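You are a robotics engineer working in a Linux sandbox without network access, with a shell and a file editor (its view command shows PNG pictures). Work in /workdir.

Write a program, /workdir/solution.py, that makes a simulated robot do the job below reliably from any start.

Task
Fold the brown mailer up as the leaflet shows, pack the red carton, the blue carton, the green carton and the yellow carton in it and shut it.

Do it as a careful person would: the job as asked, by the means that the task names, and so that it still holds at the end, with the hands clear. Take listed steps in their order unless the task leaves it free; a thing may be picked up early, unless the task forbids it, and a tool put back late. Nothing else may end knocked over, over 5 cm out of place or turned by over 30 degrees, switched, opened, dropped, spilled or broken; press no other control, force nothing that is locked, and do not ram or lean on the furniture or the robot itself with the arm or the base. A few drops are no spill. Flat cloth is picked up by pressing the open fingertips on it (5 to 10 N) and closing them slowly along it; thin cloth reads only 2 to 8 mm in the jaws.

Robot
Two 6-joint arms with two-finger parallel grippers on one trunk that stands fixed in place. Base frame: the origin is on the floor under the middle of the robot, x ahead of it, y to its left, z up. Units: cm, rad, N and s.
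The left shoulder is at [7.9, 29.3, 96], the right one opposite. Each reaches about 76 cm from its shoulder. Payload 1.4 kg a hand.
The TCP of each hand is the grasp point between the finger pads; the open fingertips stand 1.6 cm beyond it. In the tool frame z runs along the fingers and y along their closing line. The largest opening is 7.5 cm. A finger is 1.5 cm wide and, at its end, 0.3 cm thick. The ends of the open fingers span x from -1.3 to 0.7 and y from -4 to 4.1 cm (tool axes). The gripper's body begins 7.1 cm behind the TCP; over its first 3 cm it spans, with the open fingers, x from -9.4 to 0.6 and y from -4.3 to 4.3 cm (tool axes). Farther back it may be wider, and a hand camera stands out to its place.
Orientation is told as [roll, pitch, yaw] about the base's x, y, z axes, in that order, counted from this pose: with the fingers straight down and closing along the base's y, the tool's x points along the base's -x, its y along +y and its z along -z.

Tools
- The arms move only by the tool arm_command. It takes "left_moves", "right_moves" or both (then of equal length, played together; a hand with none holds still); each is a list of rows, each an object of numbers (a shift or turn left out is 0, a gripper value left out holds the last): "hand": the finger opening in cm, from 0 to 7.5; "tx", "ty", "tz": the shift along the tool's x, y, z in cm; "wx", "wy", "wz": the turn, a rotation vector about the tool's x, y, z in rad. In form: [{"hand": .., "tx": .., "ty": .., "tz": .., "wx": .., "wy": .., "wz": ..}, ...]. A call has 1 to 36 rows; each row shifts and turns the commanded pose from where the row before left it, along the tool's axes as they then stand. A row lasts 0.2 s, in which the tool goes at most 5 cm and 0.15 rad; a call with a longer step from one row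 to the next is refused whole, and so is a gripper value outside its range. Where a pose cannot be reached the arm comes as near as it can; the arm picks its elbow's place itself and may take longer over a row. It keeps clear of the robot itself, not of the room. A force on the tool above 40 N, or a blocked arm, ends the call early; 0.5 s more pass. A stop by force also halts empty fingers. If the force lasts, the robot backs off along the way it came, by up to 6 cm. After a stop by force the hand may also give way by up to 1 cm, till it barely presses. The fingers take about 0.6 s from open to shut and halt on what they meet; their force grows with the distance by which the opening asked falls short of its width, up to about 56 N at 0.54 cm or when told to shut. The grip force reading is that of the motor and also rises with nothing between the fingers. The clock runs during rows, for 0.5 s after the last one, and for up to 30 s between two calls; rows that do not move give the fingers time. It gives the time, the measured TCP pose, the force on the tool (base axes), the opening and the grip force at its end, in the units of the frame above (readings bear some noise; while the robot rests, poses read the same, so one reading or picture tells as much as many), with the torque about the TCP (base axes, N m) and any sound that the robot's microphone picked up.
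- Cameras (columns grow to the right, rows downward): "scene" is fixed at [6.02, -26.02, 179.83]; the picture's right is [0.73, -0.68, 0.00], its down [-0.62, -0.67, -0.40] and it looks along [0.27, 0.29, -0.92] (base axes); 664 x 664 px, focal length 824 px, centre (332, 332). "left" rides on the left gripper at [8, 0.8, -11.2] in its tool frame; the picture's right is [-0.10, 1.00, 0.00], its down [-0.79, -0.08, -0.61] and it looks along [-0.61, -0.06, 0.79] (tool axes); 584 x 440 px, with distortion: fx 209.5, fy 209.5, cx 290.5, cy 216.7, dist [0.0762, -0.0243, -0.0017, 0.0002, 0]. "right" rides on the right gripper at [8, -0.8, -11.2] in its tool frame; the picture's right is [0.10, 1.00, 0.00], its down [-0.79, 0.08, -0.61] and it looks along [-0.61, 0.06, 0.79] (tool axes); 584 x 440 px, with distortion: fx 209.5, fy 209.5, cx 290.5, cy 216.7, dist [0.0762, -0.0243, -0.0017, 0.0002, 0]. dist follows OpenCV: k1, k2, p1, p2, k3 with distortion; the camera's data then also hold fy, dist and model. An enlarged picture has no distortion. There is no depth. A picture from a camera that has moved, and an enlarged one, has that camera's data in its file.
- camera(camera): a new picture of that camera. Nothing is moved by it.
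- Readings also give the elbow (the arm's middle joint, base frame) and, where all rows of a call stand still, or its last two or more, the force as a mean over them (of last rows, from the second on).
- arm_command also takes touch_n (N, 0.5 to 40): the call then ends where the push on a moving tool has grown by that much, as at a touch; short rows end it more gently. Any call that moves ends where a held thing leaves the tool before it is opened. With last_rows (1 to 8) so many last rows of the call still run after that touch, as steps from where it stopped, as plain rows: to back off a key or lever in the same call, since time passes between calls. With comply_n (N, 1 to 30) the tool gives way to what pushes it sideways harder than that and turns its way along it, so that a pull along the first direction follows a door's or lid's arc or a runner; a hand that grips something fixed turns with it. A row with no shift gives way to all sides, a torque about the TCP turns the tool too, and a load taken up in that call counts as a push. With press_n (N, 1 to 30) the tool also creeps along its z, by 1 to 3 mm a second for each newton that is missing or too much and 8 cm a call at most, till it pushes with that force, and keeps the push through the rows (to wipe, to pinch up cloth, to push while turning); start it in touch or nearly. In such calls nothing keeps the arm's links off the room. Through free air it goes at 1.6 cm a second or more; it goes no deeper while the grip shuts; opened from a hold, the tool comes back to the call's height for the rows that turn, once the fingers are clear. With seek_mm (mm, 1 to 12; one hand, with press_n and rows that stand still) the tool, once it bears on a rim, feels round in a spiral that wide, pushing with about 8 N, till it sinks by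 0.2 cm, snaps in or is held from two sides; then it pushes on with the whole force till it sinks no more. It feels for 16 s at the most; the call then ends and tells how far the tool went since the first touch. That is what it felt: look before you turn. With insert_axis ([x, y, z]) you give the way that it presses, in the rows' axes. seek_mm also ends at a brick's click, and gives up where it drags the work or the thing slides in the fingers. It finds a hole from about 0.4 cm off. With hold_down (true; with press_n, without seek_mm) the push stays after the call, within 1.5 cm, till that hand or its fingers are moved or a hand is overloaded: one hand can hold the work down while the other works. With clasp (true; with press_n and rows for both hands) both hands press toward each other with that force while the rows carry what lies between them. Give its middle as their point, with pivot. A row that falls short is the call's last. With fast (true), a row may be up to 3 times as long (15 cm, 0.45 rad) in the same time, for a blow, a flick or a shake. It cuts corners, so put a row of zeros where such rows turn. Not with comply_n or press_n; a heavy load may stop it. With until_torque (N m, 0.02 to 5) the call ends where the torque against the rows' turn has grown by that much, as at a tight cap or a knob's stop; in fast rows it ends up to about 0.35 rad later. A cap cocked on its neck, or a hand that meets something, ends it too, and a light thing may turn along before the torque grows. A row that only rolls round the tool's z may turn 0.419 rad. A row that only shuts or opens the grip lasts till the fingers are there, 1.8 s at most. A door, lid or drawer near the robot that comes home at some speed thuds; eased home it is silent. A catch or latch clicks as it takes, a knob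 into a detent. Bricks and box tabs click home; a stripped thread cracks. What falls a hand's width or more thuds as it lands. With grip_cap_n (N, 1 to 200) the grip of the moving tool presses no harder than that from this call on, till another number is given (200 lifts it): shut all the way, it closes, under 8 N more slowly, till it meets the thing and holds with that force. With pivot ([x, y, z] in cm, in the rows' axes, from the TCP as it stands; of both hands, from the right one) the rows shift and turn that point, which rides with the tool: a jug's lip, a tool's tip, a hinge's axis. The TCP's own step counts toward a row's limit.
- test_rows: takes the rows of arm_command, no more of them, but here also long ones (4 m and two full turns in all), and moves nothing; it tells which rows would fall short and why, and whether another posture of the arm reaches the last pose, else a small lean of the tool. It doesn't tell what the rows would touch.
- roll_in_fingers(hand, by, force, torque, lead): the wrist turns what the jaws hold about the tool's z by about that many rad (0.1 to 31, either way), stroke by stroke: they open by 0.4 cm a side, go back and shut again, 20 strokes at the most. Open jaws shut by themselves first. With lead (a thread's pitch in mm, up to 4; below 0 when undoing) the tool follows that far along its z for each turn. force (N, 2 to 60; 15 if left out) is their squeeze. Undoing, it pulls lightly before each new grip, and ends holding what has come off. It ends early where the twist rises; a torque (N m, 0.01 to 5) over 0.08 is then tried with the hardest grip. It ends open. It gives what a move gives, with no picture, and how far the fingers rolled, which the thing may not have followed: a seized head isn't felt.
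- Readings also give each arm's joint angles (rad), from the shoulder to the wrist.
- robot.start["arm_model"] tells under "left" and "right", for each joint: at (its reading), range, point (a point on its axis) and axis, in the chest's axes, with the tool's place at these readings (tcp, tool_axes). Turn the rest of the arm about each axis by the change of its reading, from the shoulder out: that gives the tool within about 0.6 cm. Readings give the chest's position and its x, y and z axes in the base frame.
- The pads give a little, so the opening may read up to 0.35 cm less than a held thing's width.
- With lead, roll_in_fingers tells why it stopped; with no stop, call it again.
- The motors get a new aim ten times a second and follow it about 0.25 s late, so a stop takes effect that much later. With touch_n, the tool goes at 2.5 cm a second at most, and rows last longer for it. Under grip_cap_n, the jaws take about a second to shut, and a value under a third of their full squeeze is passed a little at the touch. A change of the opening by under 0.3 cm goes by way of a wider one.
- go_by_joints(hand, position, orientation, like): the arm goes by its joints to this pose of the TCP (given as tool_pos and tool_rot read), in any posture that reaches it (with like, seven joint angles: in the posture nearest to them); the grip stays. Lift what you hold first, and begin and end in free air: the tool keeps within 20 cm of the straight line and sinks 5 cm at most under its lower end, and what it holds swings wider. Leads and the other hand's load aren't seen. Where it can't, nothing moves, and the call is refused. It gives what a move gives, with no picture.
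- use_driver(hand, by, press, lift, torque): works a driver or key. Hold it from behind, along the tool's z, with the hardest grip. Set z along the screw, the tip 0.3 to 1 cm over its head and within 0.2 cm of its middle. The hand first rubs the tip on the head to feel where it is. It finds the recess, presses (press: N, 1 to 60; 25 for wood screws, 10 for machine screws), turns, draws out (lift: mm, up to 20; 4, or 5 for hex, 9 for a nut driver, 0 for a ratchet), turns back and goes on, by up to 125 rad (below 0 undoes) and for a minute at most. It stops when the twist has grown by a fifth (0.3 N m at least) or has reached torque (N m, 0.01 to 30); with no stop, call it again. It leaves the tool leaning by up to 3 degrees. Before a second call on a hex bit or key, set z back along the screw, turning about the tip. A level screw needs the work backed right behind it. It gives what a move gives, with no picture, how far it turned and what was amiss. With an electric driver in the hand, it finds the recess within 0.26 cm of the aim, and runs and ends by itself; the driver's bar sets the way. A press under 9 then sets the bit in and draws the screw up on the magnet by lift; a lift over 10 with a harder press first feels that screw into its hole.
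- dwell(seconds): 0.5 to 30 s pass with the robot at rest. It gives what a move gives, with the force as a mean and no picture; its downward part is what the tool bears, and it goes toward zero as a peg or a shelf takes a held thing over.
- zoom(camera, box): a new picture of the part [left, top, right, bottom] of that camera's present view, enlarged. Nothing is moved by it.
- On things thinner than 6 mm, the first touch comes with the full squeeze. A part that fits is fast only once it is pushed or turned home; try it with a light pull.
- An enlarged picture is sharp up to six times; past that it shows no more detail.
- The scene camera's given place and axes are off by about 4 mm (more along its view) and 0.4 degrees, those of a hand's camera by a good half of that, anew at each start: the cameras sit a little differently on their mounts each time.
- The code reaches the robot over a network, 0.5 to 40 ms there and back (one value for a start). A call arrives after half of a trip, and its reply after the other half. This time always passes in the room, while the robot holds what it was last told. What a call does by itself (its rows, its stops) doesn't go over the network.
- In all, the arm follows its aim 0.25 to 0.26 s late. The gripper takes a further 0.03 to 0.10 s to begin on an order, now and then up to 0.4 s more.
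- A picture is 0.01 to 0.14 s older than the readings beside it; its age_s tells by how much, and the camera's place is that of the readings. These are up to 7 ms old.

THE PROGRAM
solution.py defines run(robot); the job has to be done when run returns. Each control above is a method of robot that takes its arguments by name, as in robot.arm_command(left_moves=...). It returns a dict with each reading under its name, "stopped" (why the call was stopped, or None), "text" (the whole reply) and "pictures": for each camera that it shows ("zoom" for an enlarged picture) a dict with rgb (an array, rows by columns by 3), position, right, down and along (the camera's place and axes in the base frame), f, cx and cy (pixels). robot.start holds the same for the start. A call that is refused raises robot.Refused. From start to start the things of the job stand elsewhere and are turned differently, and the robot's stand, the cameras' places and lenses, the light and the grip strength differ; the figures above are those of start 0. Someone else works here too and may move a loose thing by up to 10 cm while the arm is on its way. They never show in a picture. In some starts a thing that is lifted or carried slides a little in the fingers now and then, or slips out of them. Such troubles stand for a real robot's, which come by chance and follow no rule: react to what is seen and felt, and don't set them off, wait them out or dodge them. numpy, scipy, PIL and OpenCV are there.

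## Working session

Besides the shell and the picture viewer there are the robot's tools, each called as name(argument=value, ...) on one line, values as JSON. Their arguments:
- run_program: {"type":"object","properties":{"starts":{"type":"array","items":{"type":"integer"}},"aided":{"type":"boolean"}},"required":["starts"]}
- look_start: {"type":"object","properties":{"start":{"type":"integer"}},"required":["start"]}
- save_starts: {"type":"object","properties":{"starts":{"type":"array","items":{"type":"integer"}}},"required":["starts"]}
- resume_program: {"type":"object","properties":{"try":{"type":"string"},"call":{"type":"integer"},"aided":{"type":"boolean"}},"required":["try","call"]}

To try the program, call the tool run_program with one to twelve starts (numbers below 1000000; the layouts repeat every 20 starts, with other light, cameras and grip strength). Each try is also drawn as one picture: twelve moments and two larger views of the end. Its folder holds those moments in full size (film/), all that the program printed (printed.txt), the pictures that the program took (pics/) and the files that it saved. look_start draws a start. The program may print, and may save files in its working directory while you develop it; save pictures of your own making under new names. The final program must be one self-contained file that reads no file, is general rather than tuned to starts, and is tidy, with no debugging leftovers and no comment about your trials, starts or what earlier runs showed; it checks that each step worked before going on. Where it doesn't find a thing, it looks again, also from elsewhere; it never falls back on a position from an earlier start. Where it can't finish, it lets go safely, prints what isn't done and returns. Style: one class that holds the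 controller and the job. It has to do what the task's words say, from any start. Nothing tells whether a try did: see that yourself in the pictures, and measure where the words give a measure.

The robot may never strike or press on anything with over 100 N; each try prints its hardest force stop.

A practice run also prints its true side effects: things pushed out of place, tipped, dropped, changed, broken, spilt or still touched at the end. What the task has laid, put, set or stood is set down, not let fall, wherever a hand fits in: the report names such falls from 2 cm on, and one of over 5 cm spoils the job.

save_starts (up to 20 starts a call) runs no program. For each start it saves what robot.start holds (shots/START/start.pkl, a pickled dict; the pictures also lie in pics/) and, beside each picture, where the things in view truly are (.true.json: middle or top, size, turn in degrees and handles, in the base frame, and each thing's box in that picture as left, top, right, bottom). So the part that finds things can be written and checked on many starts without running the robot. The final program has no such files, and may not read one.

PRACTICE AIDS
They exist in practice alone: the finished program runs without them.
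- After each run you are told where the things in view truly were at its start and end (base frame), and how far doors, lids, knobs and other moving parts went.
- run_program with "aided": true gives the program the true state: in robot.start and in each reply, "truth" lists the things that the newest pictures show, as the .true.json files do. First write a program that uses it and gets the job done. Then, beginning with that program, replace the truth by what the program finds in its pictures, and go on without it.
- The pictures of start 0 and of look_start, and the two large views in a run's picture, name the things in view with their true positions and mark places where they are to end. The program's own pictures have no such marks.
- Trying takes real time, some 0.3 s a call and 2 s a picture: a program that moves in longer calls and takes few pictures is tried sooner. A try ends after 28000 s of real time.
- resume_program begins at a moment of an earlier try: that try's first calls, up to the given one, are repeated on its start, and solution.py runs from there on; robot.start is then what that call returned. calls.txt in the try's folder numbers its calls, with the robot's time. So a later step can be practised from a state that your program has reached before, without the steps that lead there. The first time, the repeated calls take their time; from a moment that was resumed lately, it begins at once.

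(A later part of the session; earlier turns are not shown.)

```bash
cd /workdir && cat src/d_fold.py
```

```text
    # ------------------------------------------------------------------ holding the mailer

    def press_down(self, s, u, v, force=23):
        """Holds the mailer by pressing a part of it on the table."""
        if self.arm[s].holds == (u, v):
            return
        self.withdraw(s)
        R, p = stance(inward=8), vec(u, v, CARD)
        self.approach(s, Way(p + 11 * Z + 2 * V, R, 0), Way(p + 3.5 * Z, R))
        self.go(s, Way(p), Way(force=-force * Z), step=0.6)
        self.arm[s].holds = (u, v)

    def pinch(self, s, part):
        """Shuts the fingers and checks that card is between them."""
        self.arm[s].holds = part
        self.go(s, Way(grip=0), wait=0.6, grip_cap_n=200)
        if not 0.12 < self.width(s) < 0.8:
            raise InterruptedError(f'the fingers missed the {part}')

    def carry(self, s, pose):
        """Slides the pinched mailer to a pose."""
        way = self.aim(s)
        self.box = np.array(pose)
        self.go(s, way, step=0.8, carrying=True)

    def hold_front(self, s):
        """Holds the mailer in its place by its upright front wall."""
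        if self.arm[s].holds == 'front' and self.width(s) > 0.12:
            return
        self.free_hands()
        R, hinge = stance(-90, 3, 42), vec(-HALF_U, 2.5, CARD / 2)
        p = arc(hinge, -U, Z, 3.5, self.fold['front'])
        self.approach(s, Way(vec(-6, 14, 12), stance(-70, inward=35), 4), Way(p + 4 * Z, R))
        self.go(s, Way(p), step=1.5)
        self.pinch(s, 'front')
        self.carry(s, self.work)
        self.go(s, Way(force=-12 * Z))
        self.look()

    def lid_grip(self, angle, out=0.0):
        """The pinch on the side of the lid, or `out` cm short of it, with the back wall at an angle."""
        R = stance(-90, inward=70)
        way = Way(vec(HALF_U, 6.2, 8) - out * R[:, 2], R)
        way = swung(way, BACK_HINGE + WALL * Z, turn(y=-self.fold['lid']))
        return swung(way, BACK_HINGE, turn(y=90 - angle))

    def hold_lid(self, s):
        """Pinches the upright lid between its hinge and its wing."""
        if self.arm[s].holds == 'lid' and self.width(s) > 0.12:
            return
        self.free_hands()
        angle = self.fold['back']
        self.approach(s, self.lid_grip(angle, 11)._replace(grip=5))
        self.go(s, self.lid_grip(angle), step=2)
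        self.pinch(s, 'lid')

    def free_hands(self):
        """Takes both hands off the mailer, and looks how it lies then."""
        busy = any(self.arm[s].way_out for s in SIDES)
        for s in sorted(SIDES, key=lambda s: self.arm[s].holds is not None):
            self.withdraw(s)
        if busy:
            self.look()

    # ------------------------------------------------------------------ back and front walls

    def pry_ear(self, s, push):
        """Lifts a back ear off the table by the friction of a fingertip pushed against its edge."""
        def at(radius, angle):
            return arc(vec(7.3, EAR_V + 0.25, 0), V, Z, radius, angle)
        self.approach(s, Way(at(EAR + 0.8, 0) + 6 * Z, stance(), 0))
        self.go(s, Way(at(EAR + 0.7, 0) + Z), step=2)
        self.go(s, Way(at(EAR + 0.5, 0)), Way(force=-4.5 * Z), step=0.4)
        self.move({s: [Way(at(EAR, 0), force=vec(0, -min(push, 8), -4.5))],
                   -s: [Way(force=vec(0, -0.35 * push, -24))]}, step=0.4, wait=0.4)
        self.go(s, *[Way(at(EAR, a), force=-np.interp(a, [27, 42], [push, 3.2]) * V)
                     for a in (7, 15, 22, 28, 35, 42)], step=0.35, wait=1)
        self.move({s: [Way(at(EAR + 1, 0) + 3.7 * Z, force=0 * Z)], -s: [Way(force=-23 * Z)]}, step=1)

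    def lift_back(self, s, attempt):
        """Starts the back wall's crease by its ear, and draws the blank to the work place by it."""
        ear = ('back ear', s)
        self.press_down(-s, 6.5, 5)
        if self.fold[ear] < 10:
            return self.pry_ear(s, 10.5 + min(attempt, 4) / 2 if self.fold[ear] < 5 else 6)

        def lower_finger(p, R, grip):
            return Way(p - R[:, 1] * grip / 2, R, grip)
        flat, R = stance(inward=30), stance(ahead=-15, inward=30)
        p = arc(vec(7, EAR_V, CARD / 2), V, Z, 1.5, 60)
        R = stance(ahead=-15 + self.strain(s, Way(p, R)), inward=30)
        self.approach(s, lower_finger(vec(7, 14.8, 5), flat, 4))
        self.go(s, lower_finger(vec(7, 13.8, 0.35), flat, 4), step=1.5)
        self.go(s, lower_finger(vec(7, 12, 0.35), flat, 4), *[lower_finger(p, R, g) for g in (4, 3, 2, 1, 0)], step=0.8)
        self.pinch(s, 'ear')
        self.withdraw(-s)

        def raised(angle, out=0):
            return swung(Way(p - out * R[:, 2], R), BACK_HINGE, turn(y=-angle))
        self.go(s, *map(raised, np.linspace(10, 68, 6)), step=0.6, wait=4, carrying=True)
        self.go(s, *map(raised, (57, 46, 36)), step=0.8, carrying=True)
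        self.arm[s].way_out = [raised(36, 7)]
        self.carry(s, self.work)
        self.fold.update({'back': 35, ear: 30})

    def crease(self, s, wall, touch, angle):
        """Presses a wall down to an angle, as hard as it takes, and keeps it there while the crease sets.

        `touch` gives the fingertip's waypoint for a distance from the hinge and an angle.
        """
        end, force, held, reached = END[wall], 5, 0, 137
        for _ in range(13):
            goal = min(reached + 4, angle)
            way = touch(4.6, goal)
            self.go(s, way._replace(force=vec(-end * (0.8 + 0.15 * force), 0, -force)), step=1, wait=1)
            u, _, z = arc(0, end * U, Z, 4.6, goal) + self.tip(s) - way.p
            reached = np.degrees(np.arctan2(z, end * u))
            force = np.clip(force + np.clip(1.5 * (angle - reached), -4, 7), 0, 30)
            held += reached > angle - 2
            if held == 4:
                break

    def fold_back(self, s, angle):
        """Folds the back wall far over, so that it springs back to upright."""
        def touch(radius, angle, force=0.0, v=-3, inward=8, ahead=-6):
            normal = arc(0, Z, -U, 1, angle)
            p = arc(BACK_HINGE + v * V, U, Z, radius, angle) + 0.6 * U - CARD / 2 * normal
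            return Way(p, stance(0, ahead, inward), 0, force * normal)
        self.press_down(-s, 0, 16.8)
        self.look()
        start = self.fold['back'] + 0.7 * self.fold['lid'] - 13
        self.approach(s, touch(17, start + 20, 0, 18, 50, 25), touch(17, start, 0, 13, 50, 28))
        self.go(s, touch(17, start, 0, 5.8, 50, 28), step=2.5)
        self.go(s, *[touch(17, a, 0, 5.8, 50, (110 - a) / 3.3) for a in np.linspace(start, 86, 5)[1:]], step=1.5)
        self.arm[s].way_out = [Way(vec(11, 5, 11), stance(inward=25)), Way(vec(10, 19, 13))]
        self.go(s, touch(16, 88, 0, 2, 35, -3), touch(11, 90, 0, -2, 28, -4), step=1.5)
        crank = [touch(9.5, 95, 1, -3, 24, -4), touch(9, 102, 1.8, -3, 18, -3), touch(9, 112, 2, -3, 12, -3),
                 touch(8.5, 122, 2.2), touch(7, 131, 2.5), touch(4.9, 137, 4)]
        self.go(s, *crank, step=1)
        self.crease(s, 'back', touch, angle)
        self.go(s, *[way._replace(force=0 * Z) for way in crank[::-1]], touch(10, 82, 0, 0, 22, 0), step=1.2)
        self.fold.update({'back': 86, ('back ear', LEFT): -25, ('back ear', RIGHT): -25})

    def lift_front(self, s):
        """Starts the front wall's crease.  Pressing the back wall down tips it up, so that it can be pinched."""
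        def grip(slope, angle, out=0):
            hinge = arc(BACK_HINGE + 3.5 * V, -U, Z, 2 * HALF_U, slope)
            R = stance(-90, 90 - max(angle, 52), 20)
            return Way(arc(hinge, -U, Z, 3.2, angle) - out * R[:, 2], R)
        self.press_down(-s, 8.5, 5.5, 10)
        self.fold['base'] = self.fold['back'] = self.fold['back'] - 3
        self.look()
        slope = self.fold['base']
        start = slope + self.fold['front']
        self.approach(s, Way(vec(-8, 15, 15), stance(-60, 20, 25), 7), grip(slope, start, 4.5))
        self.go(s, grip(slope, start), step=1.2)
        self.pinch(s, 'front')
        self.withdraw(-s)
        self.go(s, grip(slope, 52), grip(slope / 2, 65), grip(7, 77), grip(4, 90), grip(2, 102),
                step=0.8, wait=2.5, carrying=True)
        self.go(s, grip(1, 85), grip(0, 70), grip(0, 58), step=0.9, carrying=True)
        self.arm[s].way_out = [grip(0, 60, 5), Way(vec(-8, 15, 13), stance(-60, 15, 25))]
        self.fold.update({'front': 52, 'base': 0})
        self.carry(s, self.work)

    def fold_front(self, s, angle):
        """Folds the front wall far over, so that it springs back to upright."""
        def touch(radius, angle, force=0.0):
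            normal = arc(0, Z, U, 1, angle)
            p = arc(vec(-HALF_U, -3.5, CARD / 2), -U, Z, radius, angle) - 0.25 * U - CARD / 2 * normal + 0.2 * Z
            return Way(p, stance(-90, np.interp(angle, [55, 100], [20, 10]), 20), 0, force * normal)
        self.press_down(-s, 0, 16.8)
        self.look()
        rest = self.fold['front']
        start = touch(4.6, rest - 20)
        self.approach(s, Way(vec(-8, 14, 13), stance(-60, 15, 25), 0), Way(start.p + vec(0, 2, 6), start.R))
        self.go(s, start, step=2)
        self.go(s, *[touch(4.5, a, min((a - rest) / 12, 3.8)) for a in np.linspace(rest, 135, 5)], step=0.9)
        self.look()
        self.crease(s, 'front', touch, angle)
        self.go(s, *[touch(4.6, a) for a in (135, 110, 85, 65)], step=1.2)
        self.fold.update({'front': 86, ('front ear', LEFT): -25, ('front ear', RIGHT): -25})

    # ------------------------------------------------------------------ ears and side walls

    def fold_ear(self, s, wall, angle):
        """Pushes an ear round its hinge with the shut fingers."""
        end, ear = END[wall], (wall + ' ear', s)
        up = arc(0, end * U, Z, 1, self.fold[wall])
        inside = np.cross(up, end * V)
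        hinge = vec(end * HALF_U, EAR_V, CARD / 2) + 1.6 * up

        def touch(a):
            p = arc(hinge, V, inside, 3.4, a) - arc(0, inside, -V, 0.5, a)
            if wall == 'front':
                return Way(p, stance(-90, inward=35), 0)
            return Way(p, turn(z=np.interp(a, [-30, 20, 120], [-8, 10, 55])) @ stance(inward=47), 0)

        def push(a):
            return touch(a)._replace(force=arc(0, inside, -V, 1.3, a))
        self.hold_front(-s)
        first = min(self.fold[ear], 60)
        start = touch(max(first - 25, -65))
        self.approach(s, Way(start.p + vec(0, 5, 6), start.R, 0))
        self.go(s, Way(start.p + vec(end, 2.5, 1.5)), start, step=2)
        self.go(s, *map(push, np.linspace(first, angle, 8)), step=1, wait=3)
        self.go(s, touch(110)._replace(force=0 * Z), touch(80), touch(50), step=1.5)
        self.arm[s].way_out = [Way(touch(50).p + vec(0, 4, 5), touch(50).R)]
        self.fold[ear] = 75

    def square_back(self, s):
        """Pushes the back wall upright, so that its ears lie low enough for the side walls to go over them."""
        behind = 8.5 + 15 * cos(self.fold['back'])
        self.approach(s, Way(vec(behind, 17, 11), stance(inward=45), 0), Way(vec(behind, 6.8, 4.3)))
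        self.go(s, Way(vec(5.7, 6.8, 4.3), force=-2.2 * U), step=0.8, wait=3)
        self.withdraw(s)
        self.fold['back'] = 89
        self.look()

    def raise_flap(self, s):
        """Creases a side flap upward.  The other hand lifts the mailer for the fingers to get under it."""
        self.hold_front(-s)
        held = self.aim(-s)
        self.approach(s, Way(vec(FLAP_U, 24, 6), stance(inward=48), 0))
        self.go(-s, Way(force=0 * Z), swung(Way(held.p + 3 * Z, held.R), HALF_V * V, turn(x=-2.5)), step=1)
        self.go(s, Way(vec(FLAP_U, 22.5, 0.7)), Way(vec(FLAP_U, 19, 0.7)), step=1.2)
        self.go(-s, held, Way(force=-12 * Z), step=1)
        self.go(s, *[on_flap(a, a, 1.4) for a in (20, 40, 60, 78, 98)], step=1, wait=2)
        self.go(s, *[on_flap(a, a, 0) for a in (80, 60, 40)], step=1.5)
        self.arm[s].way_out = [Way(vec(FLAP_U, 22, 10))]
        self.fold.update({('outer', s): 48, ('front ear', s): 87, ('back ear', s): 85})

    def roll_wall(self, s):
        """Rolls the end of a raised side flap over the ears and down into the box."""
        def straddle(wall, end, force):
            inner = on_flap(wall, end, force)
            outer = arc(vec(FLAP_U, HALF_V, CARD / 2), V, Z, np.interp(end - wall, [55, 105, 165], [4.85, 3, 1.8]), wall)
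            return pads(inner.p, outer - arc(0, Z, -V, 0.33, wall), R[:, 2], inner.force * Z)
        if not self.latched:
            self.square_back(s)
        R, rest, curl = stance(ahead=24), self.fold['outer', s], self.fold['top', s] + self.fold['inner', s]
        if curl < 60:
            start = on_flap(rest - 10, rest + curl - 10, 0)
            self.approach(s, start._replace(p=start.p + vec(0, 6, 3)))
            self.go(s, *[on_flap(a, a + curl, 1.4) for a in np.linspace(rest - 10, 95, 4)], step=1)
            self.go(s, on_flap(90, max(120, 95 + curl), 2.3), step=0.7)
        else:
            start = straddle(rest - 8, rest + curl - 25, 0)
            self.approach(s, start._replace(p=start.p - 7 * start.R[:, 2]))
            self.go(s, start, *[straddle(a, a + curl - 12, 0) for a in np.linspace(rest, 90, 4)], step=1)
        for end in (145, 170, 195, 210, 225, 240, 250):
            if end > 80 + curl:
                self.go(s, straddle(90, end, 2.5), step=0.4)
        self.fold.update({('outer', s): 90, ('top', s): 80, ('inner', s): 100,
                          ('front ear', s): 90, ('back ear', s): 90})

    def seat_tab(self, s):
        """Squeezes a rolled wall, which brings its tab to the slot, and draws the pinch down until the tab clicks."""
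        R, clicks = stance(ahead=24), self.clicks
        for lift in (0.1, 0.3, 0.3):
            self.go(s, Way(vec(FLAP_U, 8.5, self.tip(s)[2] + lift), R, 0, 0 * Z), step=0.3, wait=0.8)
            if self.width(s) < 1.1:
                break
        for squeeze in (13, 7, 19):
            if self.clicks == clicks and self.width(s) < 1.1:
                self.go(s, Way(force=0 * Z), Way(grip=1.4), wait=0.4)
                self.go(s, Way(vec(FLAP_U, 8.5, 2)), Way(grip=0), step=0.3, wait=0.8, grip_cap_n=squeeze)
            for part in (1, 1.5, 1.8):
                if self.clicks == clicks and self.tip(s)[2] > 1.1:
                    self.go(s, Way(force=-min(part * squeeze, 30) * Z), wait=0.6)
        self.go(s, Way(force=0 * Z))
        self.go(s, Way(grip=3), wait=0.4, grip_cap_n=200)
        if self.clicks > clicks:
            self.latched.add(s)

    def lock_side(self, s):
        """Rolls a side wall, unless that is done, and locks it."""
        self.hold_front(-s)
        ways = [Way(vec(-4, 18, 14), stance(ahead=24), 4), Way(vec(-4.6, 8.2, 10), stance(ahead=24))]
        if self.fold['top', s] + self.fold['inner', s] < 155:
            self.roll_wall(s)
        else:
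            self.approach(s, *ways)
            self.go(s, Way(vec(FLAP_U, 8, 2.2)), step=1.2)
        self.seat_tab(s)
        self.arm[s].way_out = ways[::-1]
```

```bash
cd /workdir && cat src/e_pack.py src/f_lid.py src/g_job.py
```

```text
    # ------------------------------------------------------------------ cartons

    def obstacles(self, but):
        """Blocks that a hand must keep out of: robot, leaflet, mailer and all cartons but one."""
        far = self.table[1, 0]
        blocks = [BEAM, Block(vec(far + 11.5, 0, 0), vec(20, 200, 7)),
                  Block(vec(far + 14.5, 0, 0), vec(20, 200, 30))]
        blocks += [carton for colour, carton in self.cartons.items() if colour != but]
        if self.fold['back'] > 45:
            lid = self.box + (HALF_U - 0.4) * vec(cos(self.box[2]), sin(self.box[2]), 0)
            blocks += [Block(self.box, vec(11.5, 19, 6.3)), Block(lid, vec(2.5, 25.5, 15)), Block(lid, vec(3.5, 16, 21))]
        return blocks

    def room(self, s, way, colour):
        """How far a hand at a waypoint is from everything but one carton."""
        p, R, grip, _ = self.to_base(s, way)
        points = p + hand_points(grip) @ R.T
        return min(gap(points, block) for block in self.obstacles(colour))

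    def route(self, s, start, goal, colour):
        """Waypoints that take a hand to a goal, round the side of the mailer if need be."""
        def room(ways):
            return min(self.room(s, between(a, b, part), colour)
                       for a, b in zip([start] + ways, ways) for part in (0.2, 0.4, 0.6, 0.8, 1))
        routes = [[goal]] + [[way._replace(p=vec(way.p[0], max(way.p[1], v), way.p[2])) for way in (start, goal)] + [goal]
                             for v in (17, 20, 23, 26)]
        return max(routes, key=lambda ways: min(room(ways), 0.8))

    def grasps(self, s, colour, carton, packing):
        """The grasps by which a hand can take a carton, best first.  Only some will do for packing."""
        middle = self.to_box(s, frame(carton.pose)[0]).p + max(carton.size[2] - 1.15, 0.8) * Z
        yaw = s * (carton.pose[2] - self.box[2])
        if packing:
            choices = product((0,), (20, 12, 28, 35), (0, 180))
        else:
            choices = product((0, 12, -12, 24, -24), (15, 30, 40, 46), (0, 180, 90, 270))
        for skew, lean, side in choices:
            across = carton.size[0 if side % 180 else 1]
            if across > 6 and abs(skew) > 15:
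                continue
            R = turn(z=yaw + side + skew) @ stance(ahead=lean)
            for grip in (min(across + 2.6, 7.5), across + 1.2):
                way = Way(middle, R, grip)
                if self.room(s, way, colour) > 0.3 and self.strain(s, way) < (2 if packing else 5):
                    yield way
                    break

    def pick(self, s, colour, grasp):
        """Grasps a carton and lifts it a little."""
        above = grasp._replace(p=grasp.p + 5 * Z)
        self.approach(s, *self.route(s, self.aim(s)._replace(grip=7.5), above, colour))
        misfit, seen = self.see_carton(s, colour, self.cartons[colour])
        moved = seen.pose - self.cartons[colour].pose if seen else None
        if misfit > 0.4 or np.linalg.norm(moved[:2]) > 1 or abs(sin(moved[2])) > 0.12:
            raise InterruptedError(f'the {colour} carton is not where it was')
        grasp = grasp._replace(p=self.to_box(s, frame(seen.pose)[0]).p + grasp.p[2] * Z)
        self.go(s, grasp, step=1.2)
        self.go(s, Way(grip=0), wait=0.8, grip_cap_n=25)
        if self.width(s) < 1.5:
            raise InterruptedError(f'the fingers missed the {colour} carton')
        self.arm[s].holds = colour
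        lifted = Way(grasp.p + 3 * Z, grasp.R, self.width(s))
        self.go(s, Way(lifted.p), step=1.2, carrying=True)
        return lifted

    def bring(self, s, colour, start, goal, *onward):
        """Carries a carton low over the table to a goal, and on through further waypoints."""
        ways = [Way(way.p, way.R) for way in (*self.route(s, start, goal._replace(grip=start.grip), colour), *onward)]
        self.go(s, *ways, step=2.5, carrying=True)

    def put_down(self, s, way):
        """Sets the held carton down and opens the fingers a little."""
        self.go(s, Way(way.p, way.R), step=0.7, carrying=True)
        self.go(s, Way(grip=min(self.width(s) + 0.85, 7.5)), wait=0.4, grip_cap_n=200)
        self.arm[s].holds, self.arm[s].trail = None, []

    def shift_carton(self, colour, spots):
        """Moves a carton to the first of some spots where it can be picked up well for packing."""
        carton = self.cartons[colour]
        for s in self.hands_for(colour):
            grasp = next(self.grasps(s, colour, carton, False), None)
            for spot, spin in product(spots if grasp else (), (0, -30, 30, -60, 60, -90, 90)):
                there = Block(vec(*spot, carton.pose[2] + s * spin), carton.size)
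                place = Way(self.to_box(s, frame(there.pose)[0]).p + (grasp.p[2] + 0.1) * Z,
                            turn(z=spin) @ grasp.R, grasp.grip)
                if (min(gap(block_points(there), block) for block in self.obstacles(colour)) > 1
                        and self.room(s, place, colour) > 0.3 and self.strain(s, place) < 3
                        and any(self.grasps(s, colour, there, True))):
                    self.bring(s, colour, self.pick(s, colour, grasp), place._replace(p=place.p + 3 * Z))
                    self.arm[s].way_out = [Way(place.p + 7 * Z)]
                    self.put_down(s, place)
                    self.cartons[colour] = there
                    return True
        return False

    def hands_for(self, colour):
        """Both hands, the one on a carton's side of the mailer first."""
        return SIDES if self.to_box(LEFT, frame(self.cartons[colour].pose)[0]).p[1] > 0 else SIDES[::-1]

    def in_the_way(self, block, work):
        """Whether the blank would meet a block on its way to a work place, or the hands there."""
        points = block_points(block)
        poses = [self.box + part * (work - self.box) for part in (0.4, 0.7, 1)]
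        blocks = [Block(pose, size) for pose in poses for size in (vec(10.6, 41.2, 3), vec(19, 26.5, 3))]
        return min(gap(points, other) for other in blocks + [Block(work, vec(7, 45, 3))]) < 0.5

    def choose_work_place(self):
        """Picks where to fold: well on the table, square to the robot and, if possible, clear of the cartons."""
        nearest = max(37.0, self.box[0] - 4.5)
        places = [vec(x, y, 0) for x in (nearest, nearest + 1.5)
                  for y in np.linspace(self.table[0, 1] + 17.5, self.table[1, 1] - 17.5, 15)]
        self.work = min(places, key=lambda place: place[0] + 0.05 * place[1] ** 2 + 0.1 * abs(place[1] - self.box[1])
                        + 4 * sum(self.in_the_way(carton, place) for carton in self.cartons.values()))

    def clear_away(self, colour):
        """Moves a carton out of the work place, to the nearest free spot."""
        carton, (origin, axes) = self.cartons[colour], frame(self.box)
        blank = [(origin + panel.outline @ axes.T)[:, :2].astype('f4') for panel in PANELS.values()]
        spots = [vec(x, y) for x, y in product(*[np.arange(low + 2.5, high - 2.4, 1.0) for low, high in self.table.T])
                 if max(cv2.pointPolygonTest(outline, (x, y), True) for outline in blank) < -4
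                 and not self.in_the_way(Block(vec(x, y, 0), vec(6, 6, 2)), self.work)]
        return self.shift_carton(colour, sorted(spots, key=lambda spot: np.linalg.norm(spot - carton.pose[:2]))[:60])

    def is_packed(self, colour):
        """Whether a carton lies in the box, clear of where wings and tuck come down."""
        u, v, z = np.array([self.to_box(LEFT, p).p for p in block_points(self.cartons[colour])]).T
        return u.min() > -4.45 and u.max() < 5.5 and np.abs(v).max() < 7.45 and z.max() < 4

    def pack(self, colour):
        """Puts a carton in the next free quarter of the box, or first where it is easier to take."""
        carton = self.cartons[colour]
        for s in self.hands_for(colour):
            grasp = next(self.grasps(s, colour, carton, True), None)
            if grasp:
                break
        else:
            s = self.hands_for(colour)[0]
            spots = [self.to_base(s, Way(vec(u, v, 0))).p[:2] for v in (16, 18) for u in (0, -3, 3, 12)]
            if not self.shift_carton(colour, spots):
                raise RuntimeError(f'the {colour} carton cannot be reached')
            return
        others = [self.to_box(s, frame(other.pose)[0]).p[:2] for name, other in self.cartons.items() if name != colour]
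        u, v, ahead = max(((2.2, 3.4, 16), (-1.8, 3.4, 2), (2.2, -3.4, 16), (-1.8, -3.4, 2)),
                          key=lambda slot: min([2.5] + [np.linalg.norm(other - slot[:2]) for other in others]))
        lean = np.degrees(np.arccos(-grasp.R[2, 2]))
        level, R, low = stance(-90, 0, lean), stance(-90, ahead, lean), grasp.p[2]
        beside, over = Way(vec(-1.5, 15.5, low + 7.3), level), Way(vec(min(u, -0.3), v, low + 7.3), R)
        self.bring(s, colour, self.pick(s, colour, grasp), Way(vec(-1.5, 16.5, low + 3), level), beside, over)
        self.arm[s].way_out = [Way(vec(u, v, low) + 4 * turn(y=-ahead) @ Z), over, beside]
        self.settle(s, Way(vec(u - 0.03 * ahead, v, low + 2.9)), step=1.2, carrying=True)
        self.put_down(s, Way(vec(u, v, low + CARD + 0.35), R))
        self.cartons[colour] = Block(vec(*self.to_base(s, Way(vec(u, v, 0))).p[:2], self.box[2] + 90), carton.size)

    # ------------------------------------------------------------------ the lid

    def lid_frame(self, angle):
        """The lid's hinge, the way along the lid from it, and the lid's inward normal."""
        slope = self.fold['back'] + angle
        return arc(BACK_HINGE, U, Z, WALL, self.fold['back']), arc(0, U, Z, 1, slope), arc(0, Z, -U, 1, slope)

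    def curl(self, s, hinge, out, inside, R, radius, force, start, angle):
        """Folds a flap of the lid: one fingertip goes round with it, the other stays behind the lid."""
        def touch(a, push=0.0):
            tip = arc(0, out, inside, radius, a) - arc(0, inside, -out, CARD / 2 + 0.35 * max(cos(a), 0), a)
            grip = max(tip @ inside + np.interp(a, [90, 130], [0.7, 0.2]), 0)
            along = cos(a) * np.interp(a, [110, 140], [1, 0.3]) * inside - sin(a) * out
            return Way(hinge + tip - grip / 2 * inside, R, grip, push * along)
        self.go(s, Way(hinge + radius * out - 2.5 * inside, R, 0), step=2.5)
        self.go(s, *[touch(a, force * (a >= start)) for a in np.linspace(0, angle, 7)], step=0.8, wait=4)
        self.go(s, *[touch(a) for a in np.linspace(angle, 45, 5)[1:]], step=1.5)
        self.arm[s].way_out.insert(0, Way(touch(45).p + 4 * out, R))

    def fold_tuck(self, s, angle):
        self.hold_lid(-s)
        self.go(-s, Way(force=-8 * Z))
        self.look()
        hinge, along, inside = self.lid_frame(self.fold['lid'])
        hinge = hinge + LID * along + 2 * V
        R = stance(-90, 90 - self.fold['back'] - self.fold['lid'], 25)
        self.approach(s, Way(vec(5, 18, 21), R, 0), Way(hinge + 7 * along - 2.5 * inside + 4 * V, R))
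        self.curl(s, hinge, along, inside, R, 3.6, 4.2, self.fold['tuck'], angle)
        self.fold['tuck'] = 56

    def fold_wing(self, s, angle):
        if self.arm[-s].holds != 'lid':
            self.hold_front(-s)
        hinge, along, inside = self.lid_frame(self.fold['lid'])
        hinge = hinge + 4 * along + WING_V * V
        R = stance(-90, 90 - self.fold['back'] - self.fold['lid'], 72)
        self.approach(s, Way(hinge + 9 * V - 2.5 * inside + Z, R, 0))
        self.curl(s, hinge, V, inside, R, 3.1, 2.5, self.fold['wing', s], angle)
        self.fold['wing', s] = 82

    def shut_lid(self, s, bend):
        """Brings the lid down between two fingertips, one of which bends the tuck in behind the front wall.

        The other hand backs the box meanwhile.
        """
        def on_lid(lid):
            hinge, along, inside = self.lid_frame(lid)
            return hinge + 6.5 * along - 0.3 * inside - 2 * V

        def on_both(lid, tuck):
            hinge, along, inside = self.lid_frame(lid)
            normal = arc(0, inside, -along, 1, tuck)
            push = np.clip((tuck - 56) / 12, 0, 4.6)
            force = push * normal + max(15.5 - push * (3.3 + LID * cos(tuck)), 0) / 6.5 * inside
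            on_tuck = arc(hinge + LID * along - 2 * V, along, inside, 3, tuck) - 0.25 * normal
            return pads(on_tuck, on_lid(lid), pointing, force)
        self.free_hands()
        behind = 8.5 + 15 * cos(min(self.fold['back'], 90))
        self.approach(-s, Way(vec(behind, 17, 10), stance(inward=58), 0), Way(vec(behind, 0, 2.2)))
        self.go(-s, Way(vec(HALF_U + 0.8, 0, 2.2)), step=0.8)
        lid, pointing = self.fold['lid'], stance(inward=25)[:, 2]
        start = on_both(lid, self.fold['tuck'])
        start = swung(start, start.p - start.grip / 2 * start.R[:, 1], turn(y=-20))
        self.approach(s, Way(vec(start.p[0], 16, start.p[2] + 6), start.R, start.grip), Way(start.p + 5 * Z))
        self.go(s, Way(start.p), step=1.2)
        trim = np.zeros(3)
        for angle, tuck in ((20, 78), (35, 88), (46, 100), (54, bend - 2), (65, bend)):
            way = on_both(max(angle, lid + 3), tuck)
            self.move({s: [way._replace(force=way.force + trim)],
                       -s: [Way(force=-max(way.force[0] + trim[0] - 1.5, 0) * U)]}, step=0.6)
            miss = way.p - self.tip(s) + (self.tip(-s) - self.aim(-s).p) * U
            trim = np.clip(trim + 1.5 * miss * (U + Z), -2, 2)
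        self.move({s: [Way(force=vec(-0.5, 0, -5))], -s: [Way(force=0 * Z)]})
        self.go(s, pads(vec(-6.7, -2, 6.4), on_lid(73), pointing), pads(vec(-7.2, -2, 6.9), on_lid(90), pointing),
                step=0.7, wait=7)
        self.arm[s].way_out = [Way(vec(-4, -2, 9)), Way(vec(-4, 0, 17)), Way(vec(0, 16, 18))]
        self.fold.update({'lid': 90, 'tuck': 90})

    # ------------------------------------------------------------------ the job

    def recover(self):
        """After trouble: lets go, lifts both hands clear and looks how things are."""
        for s in sorted(SIDES, key=lambda s: self.arm[s].holds is not None):
            self.escape(s)

    def until(self, what, done, action, s, *hinges, tries=4):
        """Repeats an action of one hand until a look at some hinges shows that it has worked."""
        for attempt in range(tries):
            if done():
                return
            try:
                action(attempt)
                self.withdraw(s)
            except InterruptedError as trouble:
                print(f'{what}: {trouble}')
                self.recover()
            self.look(*hinges)
        if not done():
            raise RuntimeError(f'{what} did not work')

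    def set_crease(self, s, hinge, action, angle, least, wanted, most):
        """Bends a hinge to an angle, and farther each time, until it comes to rest at `least` or more."""
        def bend(attempt):
            nonlocal angle
            if attempt and self.fold[hinge] > least - 25:
                angle = min(angle + (wanted - self.fold[hinge]) / 0.62, most)
            action(angle)
        name = hinge if isinstance(hinge, str) else f'{NAME[hinge[1]]} {hinge[0]}'
        self.until(f'folding the {name}', lambda: self.fold[hinge] >= least, bend, s, hinge)

    def prepare(self):
        self.survey()
        self.choose_work_place()
        for s in SIDES:
            self.withdraw(s)
        for colour in COLOURS:
            if self.in_the_way(self.cartons[colour], self.work):
                self.clear_away(colour)
                self.free_hands()

    def lead_hand(self):
        """The hand that gets at its back ear more easily."""
        def cost(s):
            pry = Way(vec(7.3, 15.5, 0.3), stance(inward=15), 4)
            return self.strain(s, pry) + self.to_base(s, pry).p[0] / 5 - 5 * min(self.room(s, pry, None), 1)
        return min(SIDES, key=cost)

    def start_walls(self):
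        s = self.lead_hand()
        self.until('lifting the back wall', lambda: self.fold['back'] > 22,
                   lambda attempt: self.lift_back(s, attempt), s, 'back', ('back ear', s), tries=12)
        self.until('lifting the front wall', lambda: self.fold['front'] > 30, lambda _: self.lift_front(-s), -s, 'front')

    def raise_walls(self):
        s = LEFT if self.box[1] > 0 else RIGHT
        self.set_crease(s, 'back', lambda angle: self.fold_back(s, angle), 150, 84.5, 88, 162)
        self.set_crease(s, 'front', lambda angle: self.fold_front(s, angle), 149, 84.5, 88, 162)

    def fold_ears(self):
        for s, wall in product(SIDES, END):
            self.set_crease(s, (wall + ' ear', s), lambda angle: self.fold_ear(s, wall, angle),
                            140 + 5 * END[wall], 60, 78, 160)

    def fold_sides(self):
        for s in SIDES[::-1]:
            self.until(f'raising the {NAME[s]} wall', lambda: self.fold['outer', s] > 25, lambda _: self.raise_flap(s),
                       s, ('outer', s))
            self.until(f'locking the {NAME[s]} wall', lambda: s in self.latched, lambda _: self.lock_side(s),
                       s, ('outer', s), ('top', s), ('inner', s), tries=6)

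    def pack_cartons(self):
        self.free_hands()
        for _ in range(14):
            self.find_cartons()
            waiting = [colour for colour in COLOURS if not self.is_packed(colour)]
            if not waiting:
                return
            colour = min(waiting, key=lambda colour: self.cartons[colour].pose[0])
            try:
                self.pack(colour)
                self.free_hands()
            except InterruptedError as trouble:
                print(f'packing the {colour} carton: {trouble}')
                self.recover()
                self.look()
        raise RuntimeError('the cartons could not all be packed')

    def fold_flaps(self):
        self.set_crease(LEFT, 'tuck', lambda angle: self.fold_tuck(LEFT, angle), 108, 50, 58, 125)
        for s in SIDES:
            self.set_crease(s, ('wing', s), lambda angle: self.fold_wing(s, angle), 146, 77, 83, 168)

    def shut(self):
        s = LEFT if self.box[1] > 0 else RIGHT
        self.until('shutting the lid', lambda: self.fold['lid'] > 85, lambda attempt: self.shut_lid(s, 116 + 4 * attempt),
                   s, 'lid', 'tuck')

    def steps(self):
        return [('find the mailer and the cartons', self.prepare), ('start the creases', self.start_walls),
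                ('raise the back and front walls', self.raise_walls), ('fold the ears in', self.fold_ears),
                ('lock the side walls', self.fold_sides), ('pack the cartons', self.pack_cartons),
                ('fold the wings and the tuck', self.fold_flaps), ('shut the lid', self.shut)]

    def run(self):
        steps = self.steps()
        try:
            while steps:
                steps[0][1]()
                steps.pop(0)
            print('The mailer is folded, packed and shut.')
        except (RuntimeError, InterruptedError, self.robot.Refused) as trouble:
            print(f'Stopped: {trouble}. Not done: {", ".join(name for name, _ in steps)}.')
            self.recover()


def run(robot):
    MailerJob(robot).run()
```

```bash
cd /workdir && cat src/z_dev.py src/build.py dev/b.sh dev/v.sh dev/ed.py dev/evl.py; ls dev
```

```text
# ======================================================================== DEV
import pickle, sys, base64, traceback, os
np.set_printoptions(suppress=True, linewidth=250, precision=2)
TN = {'front wall': 'front', 'back wall': 'back', 'lid': 'lid', 'tuck flap': 'tuck'}
SH = {'base': 'tip', 'front': 'F', 'back': 'B', 'lid': 'Lid', 'tuck': 'T'}
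for s_ in SIDES:
    for a_, b_, c_ in (('front ear', 'front ear', 'fe'), ('back ear', 'back ear', 'be'), ('outer wall', 'outer', 'o'), ('wall top', 'top', 't'), ('inner wall', 'inner', 'i'), ('lid wing', 'wing', 'w')):
        TN[NAME[s_] + ' ' + a_] = (b_, s_); SH[b_, s_] = NAME[s_][0].upper() + c_
fm = lambda v, d=1: ','.join('%.*f' % (d, x + 0) for x in v)
class Tap:
    def __init__(t, r, job): t.r = r; t.job = job; t.start = r.start; t.Refused = r.Refused; t.n = 0
    def __getattr__(t, k):
        def f(**kw):
            t.n += 1; out = getattr(t.r, k)(**kw); t.job.absorb(out); t.job.keep(k, kw, out); return out
        return f
class Dev(MailerJob):
    def __init__(s, robot):
        s.log = open('log.txt', 'w'); s.T = dict(fold=dict.fromkeys(HINGES, 0.), cartons={}); s.shown = dict(s.T['fold']); s.recs = []; s.stand_in = type(robot).__name__ == 'Sim'
        tap = Tap(robot, s)
        if STATE:
            d = pickle.loads(base64.b64decode(STATE)); tap.n = d.pop('n'); s.__dict__.update(thaw(d)); s.robot = tap
            for a in s.arm.values(): vars(a).setdefault('adrift', False)
        else: MailerJob.__init__(s, tap)
        s.absorb(robot.start)
    def say(s, *a): print(*a, file=s.log, flush=True)
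    def absorb(s, out):
        s.fresh = set()
        for t in out.get('truth', []):
            if t['name'] == 'brown mailer': s.T['box'] = vec(*t['centre'][:2], (t['yaw'] + 180) % 180 - 90); s.T['z'] = t['centre'][2] - 74; s.T['tilt'] = s.T['fold']['base'] = t['tilt']; s.fresh.add('box')
            elif 'now' in t: s.T['fold'][TN[t['name'][13:]]] = t['now']; s.fresh.add(TN[t['name'][13:]]); s.T.setdefault('when', {})[TN[t['name'][13:]]] = s.robot.n
            elif t['name'].endswith('carton'): s.T['cartons'][t['name'][:-7]] = t
    def keep(s, k, kw, out):
        if k in ('zoom', 'camera') and out.get('pictures') and SAVE:
            pic = dict(list(out['pictures'].values())[0]); pic['rgb'] = cv2.imencode('.png', pic['rgb'])[1]
            os.makedirs('rec', exist_ok=True); pickle.dump(dict(n=s.robot.n, k=k, kw=kw, pic=pic, truth=out.get('truth'), T=s.T, state=s.frozen()), open('rec/%04d.pkl' % s.robot.n, 'wb'))
    def tr(s, full=False):
        if 'box' not in s.T: return ''
        o = 'box %s/%.0f' % (fm(s.T['box']), s.T['tilt'])
        for k, a in list(s.T['fold'].items())[1:]:
            if abs(a - s.shown[k]) > 2 or (full and abs(a) > 1.5): o += ' %s=%.0f' % (SH[k], a); s.shown[k] = a
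        return o
    def caller(s):
        f = sys._getframe(2)
        while f.f_code.co_name in ('go', 'move', 'settle'): f = f.f_back
        return f.f_code.co_name
    def move(s, ways, **kw):
        h = list(ways)[0]
        if s.caller() in SPLIT and len(ways) == 1 and len(ways[h]) > 1:
            for w in ways[h][:-1]: s.move({h: [w]}, **dict(kw, wait=0)); PICS and s.view(SCENE, corners(frame(s.box)[0] + 10 * Z, vec(9, 14, 12)))
            return s.move({h: ways[h][-1:]}, **kw)
        try: MailerJob.move(s, ways, **kw)
        finally:
            h = list(ways)[0]; L = s.reading; a = s.aim(h).p; F = s.to_box(h, frame(s.box)[0] + L[NAME[h] + '_contact_force']).p; st = s.solve(h, *s.arm[h].aim[:2], s.arm[h].q)[1]
            s.say('%d %.0f %s %s @%s e%s F%s w%.2f' % (s.robot.n, L['t'], s.caller(), NAME[h][0], fm(a), fm(s.tip(h) - a), fm(F, 0), s.width(h)), 'STRAIN%d' % st if st > 4 else '', s.tr())
            if s.stand_in and s.caller() in SNAP: s.robot.r.snap(s.caller())
    def play(s, rows, options):
        out = MailerJob.play(s, rows, options); x = [l for l in s.reading['text'].split('\n') if 'heard' in l or 'HIT' in l]
        s.absorb(s.reading)
        if out[0] or x: s.say('  !!', (out[0] or '').replace("(the readings are from after the stop)", "")[:150], *x)
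        return out
    def frozen(s):
        return freeze({k: v for k, v in s.__dict__.items() if k not in ('log', 'recs', 'robot', 'stand_in')} | dict(n=s.robot.n, reading={k: v for k, v in s.reading.items() if k != 'pictures'}))
    def mark(s, name):
        pickle.dump(s.frozen(), open('state_%s.pkl' % name, 'wb')); s.say('== MARK', name, 'call', s.robot.n, 't', s.reading['t'], s.tr(True))
        if s.stand_in: s.robot.r.dump(name)
    def until(s, what, *a, **k):
        s.say('--', what); MailerJob.until(s, what, *a, **k)
    def blind(s): return s.stand_in and not RENDER
    def true_cartons(s):
        return {c: Block(vec(*t['centre'][:2], t['yaw']), CARTON) for c, t in s.T['cartons'].items()}
    def survey(s):
        if not s.blind(): return MailerJob.survey(s)
        s.box = s.T['box']; s.cartons = s.true_cartons(); o, A = frame(s.box)
        P = np.vstack([o + p.outline @ A.T for p in PANELS.values()] + [block_points(c) for c in s.cartons.values()])[:, :2]; s.table = np.array([P.min(0), P.max(0)])
    def look(s, *hinges):
        s.asked = hinges; s.looks = getattr(s, 'looks', 0) + 1
        if s.blind(): s.robot.zoom()
        elif TRUTH: s.mailer_views(3)
        else: MailerJob.look(s, *hinges)
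        if TRUTH or s.blind(): s.box = s.T['box'] + NOISE * np.random.randn(3) * [.1, .1, .5]; s.fold.update(s.T['fold']); s.say('  look', s.tr(), *['[%s=%.0f%s]' % (SH[h], s.fold[h], '' if s.robot.n - s.T.get('when', {}).get(h, 0) < 4 else '?') for h in hinges])
        else: s.say('  look', fm(s.box), *['[%s=%.0f]' % (SH[h], s.fold[h]) for h in hinges], *(['| err', fm(s.box - s.T['box'])] + ['%s%+.0f' % (SH[h], s.fold[h] - a) for h, a in s.T['fold'].items() if abs(s.fold[h] - a) > 3] if 'box' in s.T else []))
    def find_cartons(s, *a):
        if s.blind(): s.look(); s.cartons = s.true_cartons()
        else: MailerJob.find_cartons(s, *a)
        s.say('  cartons', *['%s %s/%.0f' % (c, fm(s.to_box(1, frame(b.pose)[0]).p[:2]), (b.pose[2] - s.box[2]) % 180) for c, b in s.cartons.items()])
    def see_carton(s, eye, colour, guess):
        if s.blind(): return 0, s.true_cartons()[colour]
        m, b = MailerJob.see_carton(s, eye, colour, guess)
        if b: s.say('  see', NAME[eye], '%.2f' % m, s.cerr(colour, b), '' if b.size[2] == 2 else 'TIPPED')
        return m, b
    def cerr(s, c, b):
        if c not in s.T['cartons']: return c + ' ?'
        e = b.pose - s.true_cartons()[c].pose; e[2] = (e[2] + 90) % 180 - 90; return c + ' ' + fm(e)
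    def find_blank(s, *a):
        MailerJob.find_blank(s, *a); s.say('  blank', fm(s.box, 2), s.tr())
        if 'box' in s.T and not s.arm[1].fit.any():
            (a, A), (b, B) = frame(s.box), frame(s.T['box']); s.scene = s.scene._replace(p=b + B @ A.T @ (s.scene.p - a), R=B @ A.T @ s.scene.R); s.box = s.T['box']
    def calibrate(s, h):
        global fit_arm; keep = fit_arm; got = []
        def spy(arm, sg): got[:] = sg; return keep(arm, sg)
        fit_arm = spy
        try: ok = MailerJob.calibrate(s, h)
        finally: fit_arm = keep
        arm = s.arm[h]; E = []
        for q, seen in got:
            p, R = true_pose(arm, q, arm.fit); c = mounted(arm.lens, p, R, arm.fit); W = seen.R @ c.R.T; E.append(np.r_[seen.p + W @ (p - c.p) - p, np.degrees(rotation_vector(W))])
        s.say('  CAL', NAME[h], len(got), 'rms', fm(np.std(E, 0), 2), 'fit', fm(arm.fit, 1)); return ok
    def view(s, eye, points=None):
        f = sys._getframe(1); who = []
        while f.f_back: who.append(f.f_code.co_name); f = f.f_back
        s.why = dict(eye=eye, who=who, hinges=getattr(s, 'asked', ())); return MailerJob.view(s, eye, points)
def freeze(x):
    if isinstance(x, SimpleNamespace): return ('__ns', freeze(vars(x)))
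    if hasattr(x, '_fields'): return ('__nt', type(x).__name__, [freeze(v) for v in x])
    if isinstance(x, dict): return {k: freeze(v) for k, v in x.items()}
    return [freeze(v) for v in x] if isinstance(x, list) else x
def thaw(x):
    if isinstance(x, tuple) and len(x) and isinstance(x[0], str):
        if x[0] == '__ns': return SimpleNamespace(**thaw(x[1]))
        if x[0] == '__nt': return globals()[x[1]](*thaw(x[2]))
    if isinstance(x, dict): return {k: thaw(v) for k, v in x.items()}
    return [thaw(v) for v in x] if isinstance(x, list) else x
ANCHOR = False; SPLIT = (); PICS = False; RENDER = False; STATE = None; TRUTH = True; SAVE = True; NOISE = 0; SNAP = (); FIRST = 0; LAST = 8; EXTRA = None
def run(robot):
    j = Dev(robot); globals()['print'] = lambda *a, **k: __import__('builtins').print(*a, **(k or dict(file=j.log, flush=True)))
    try:
        if ANCHOR: [j.anchor(h) for h in SIDES if not j.arm[h].holds]
        for k, (name, step) in list(enumerate(j.steps()))[FIRST:LAST]:
            step(); j.mark(k + 1)
        if EXTRA: EXTRA(j)
    except Exception:
        j.say('FAILED', ''.join(traceback.format_exc().splitlines(True)[-1 if sys.exc_info()[0] is RuntimeError else -8:]))
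    j.say('END', j.tr(True))
"""build.py [final | key=value ...]  (state=path embeds a saved state; x=file appends a file)"""
import sys,base64,pickle
def build(args):
    src=''.join(open('/workdir/src/'+f+'.py').read() for f in 'a_head a_model a_see b_ctrl c_see d_fold e_pack f_lid g_job'.split())
    if 'final' in args: return src
    src+=open('/workdir/src/z_dev.py').read()
    for a in args:
        k,v=a.split('=',1)
        src+='STATE=%r\n'%base64.b64encode(pickle.dumps(pickle.load(open(v,'rb'))['state']) if '/rec/' in v else open(v,'rb').read()).decode() if k=='state' else open(v).read() if k=='x' else a+'\n'
    return src
if __name__=='__main__': s=build(sys.argv[1:]); compile(s,'s','exec'); open('/workdir/solution.py','w').write(s)
# b.sh LOG : very brief view
grep "^--\|!!\|MARK\|FAILED\|\[\|END\|Error\|^[a-z]" $1 | sed 's/^  look //' | uniq | cut -c1-${2:-130}
# v.sh LOG : brief view
grep -v " withdraw [lr] \| approach [lr] \|^  look box[^[]*$" $1 | cut -c1-${2:-170}
def ed(f,*pairs):
    f='/workdir/src/'+f+'.py'; s=open(f).read()
    for a,b in zip(pairs[::2],pairs[1::2]):
        assert a in s,('missing',a); s=s.replace(a,b)
    open(f,'w').write(s)
def fn(f,name,new):
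    "replace a whole function/method"
    import re
    f='/workdir/src/'+f+'.py'; s=open(f).read(); m=re.search(r'^( *)def '+name+r'\(',s,re.M); ind=len(m.group(1))
    e=re.search(r'\n\n+(?= {0,%d}\S|\Z)'%ind,s[m.start():]); end=m.start()+e.start() if e else len(s)
    open(f,'w').write(s[:m.start()]+new.strip('\n')+s[end:] if new else s[:m.start()]+s[m.start()+e.end():])
from looks import *
from multiprocessing import Pool
G=[g for p in sys.argv[1].split(',') for g in groups(p)]
def one(i):
    g=G[i]; L=[load(d) for d in g]; j=L[0][0]; n=len(j.eyes()); V=[v for _,v in L[:n]]; j.mailer_views=lambda m:V
    tr,fresh=truth(g); pri=j.state(); t=time.time()
    try: j.look(*j.why['hinges'])
    except Exception as e: return label(g)+' EXC '+repr(e)[:60],True,np.zeros(3)
    e=j.state()-tr; bad=[(h,k) for k,h in enumerate(HINGES,3) if abs(e[k])>(4 if h in j.why['hinges'] and h[0] not in('top','inner') else 15 if h[0] in('top','inner') else 5)]
    return '%s e%s m%.2f '%(label(g),fm(e[:3]),j.sure)+' '.join('%s%s %.0f>%.0f(%.0f)'%(SH[h],'' if h in fresh else '?',pri[k],j.state()[k],tr[k]) for h,k in bad), bool([h for h,k in bad if h in fresh]) or np.abs(e[:3]*[1,1,.3]).max()>.45 or j.sure<.7, e[:3]
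if __name__=='__main__':
    t=time.time(); R=Pool(2).map(one,range(len(G)))
    for s,b,e in R:
        if b or 'all' in sys.argv: print(s[:200])
    E=np.array([e for _,_,e in R]); print(len(R),sum(b for _,b,_ in R),'med',np.median(E,0),'mad',np.median(np.abs(E-np.median(E,0)),0),round(time.time()-t))
a1.py
a2.py
a3.py
a4.py
a5.py
a6.py
a7.py
all0.png
all1.png
arm0.py
b.sh
cal14.pkl
cal14.py
cal9.pkl
d.sh
dry.py
ed.py
evl.py
exp0.py
exp1.py
film.py
g.sh
geo0.py
h.sh
hinge.py
kin.py
l.sh
last.py
lay.py
lib0.py
looks.py
m.png
m2.png
mk.sh
model.py
mont.py
old_side.py
plan.py
rec.py
rect.png
rect_raw.png
s.png
scn.py
shw.py
sim.py
sim2.py
st1.py
st2.py
st3.py
st4.py
st5.py
st6.py
st7.py
t1.py
v.sh
vis0.py
```

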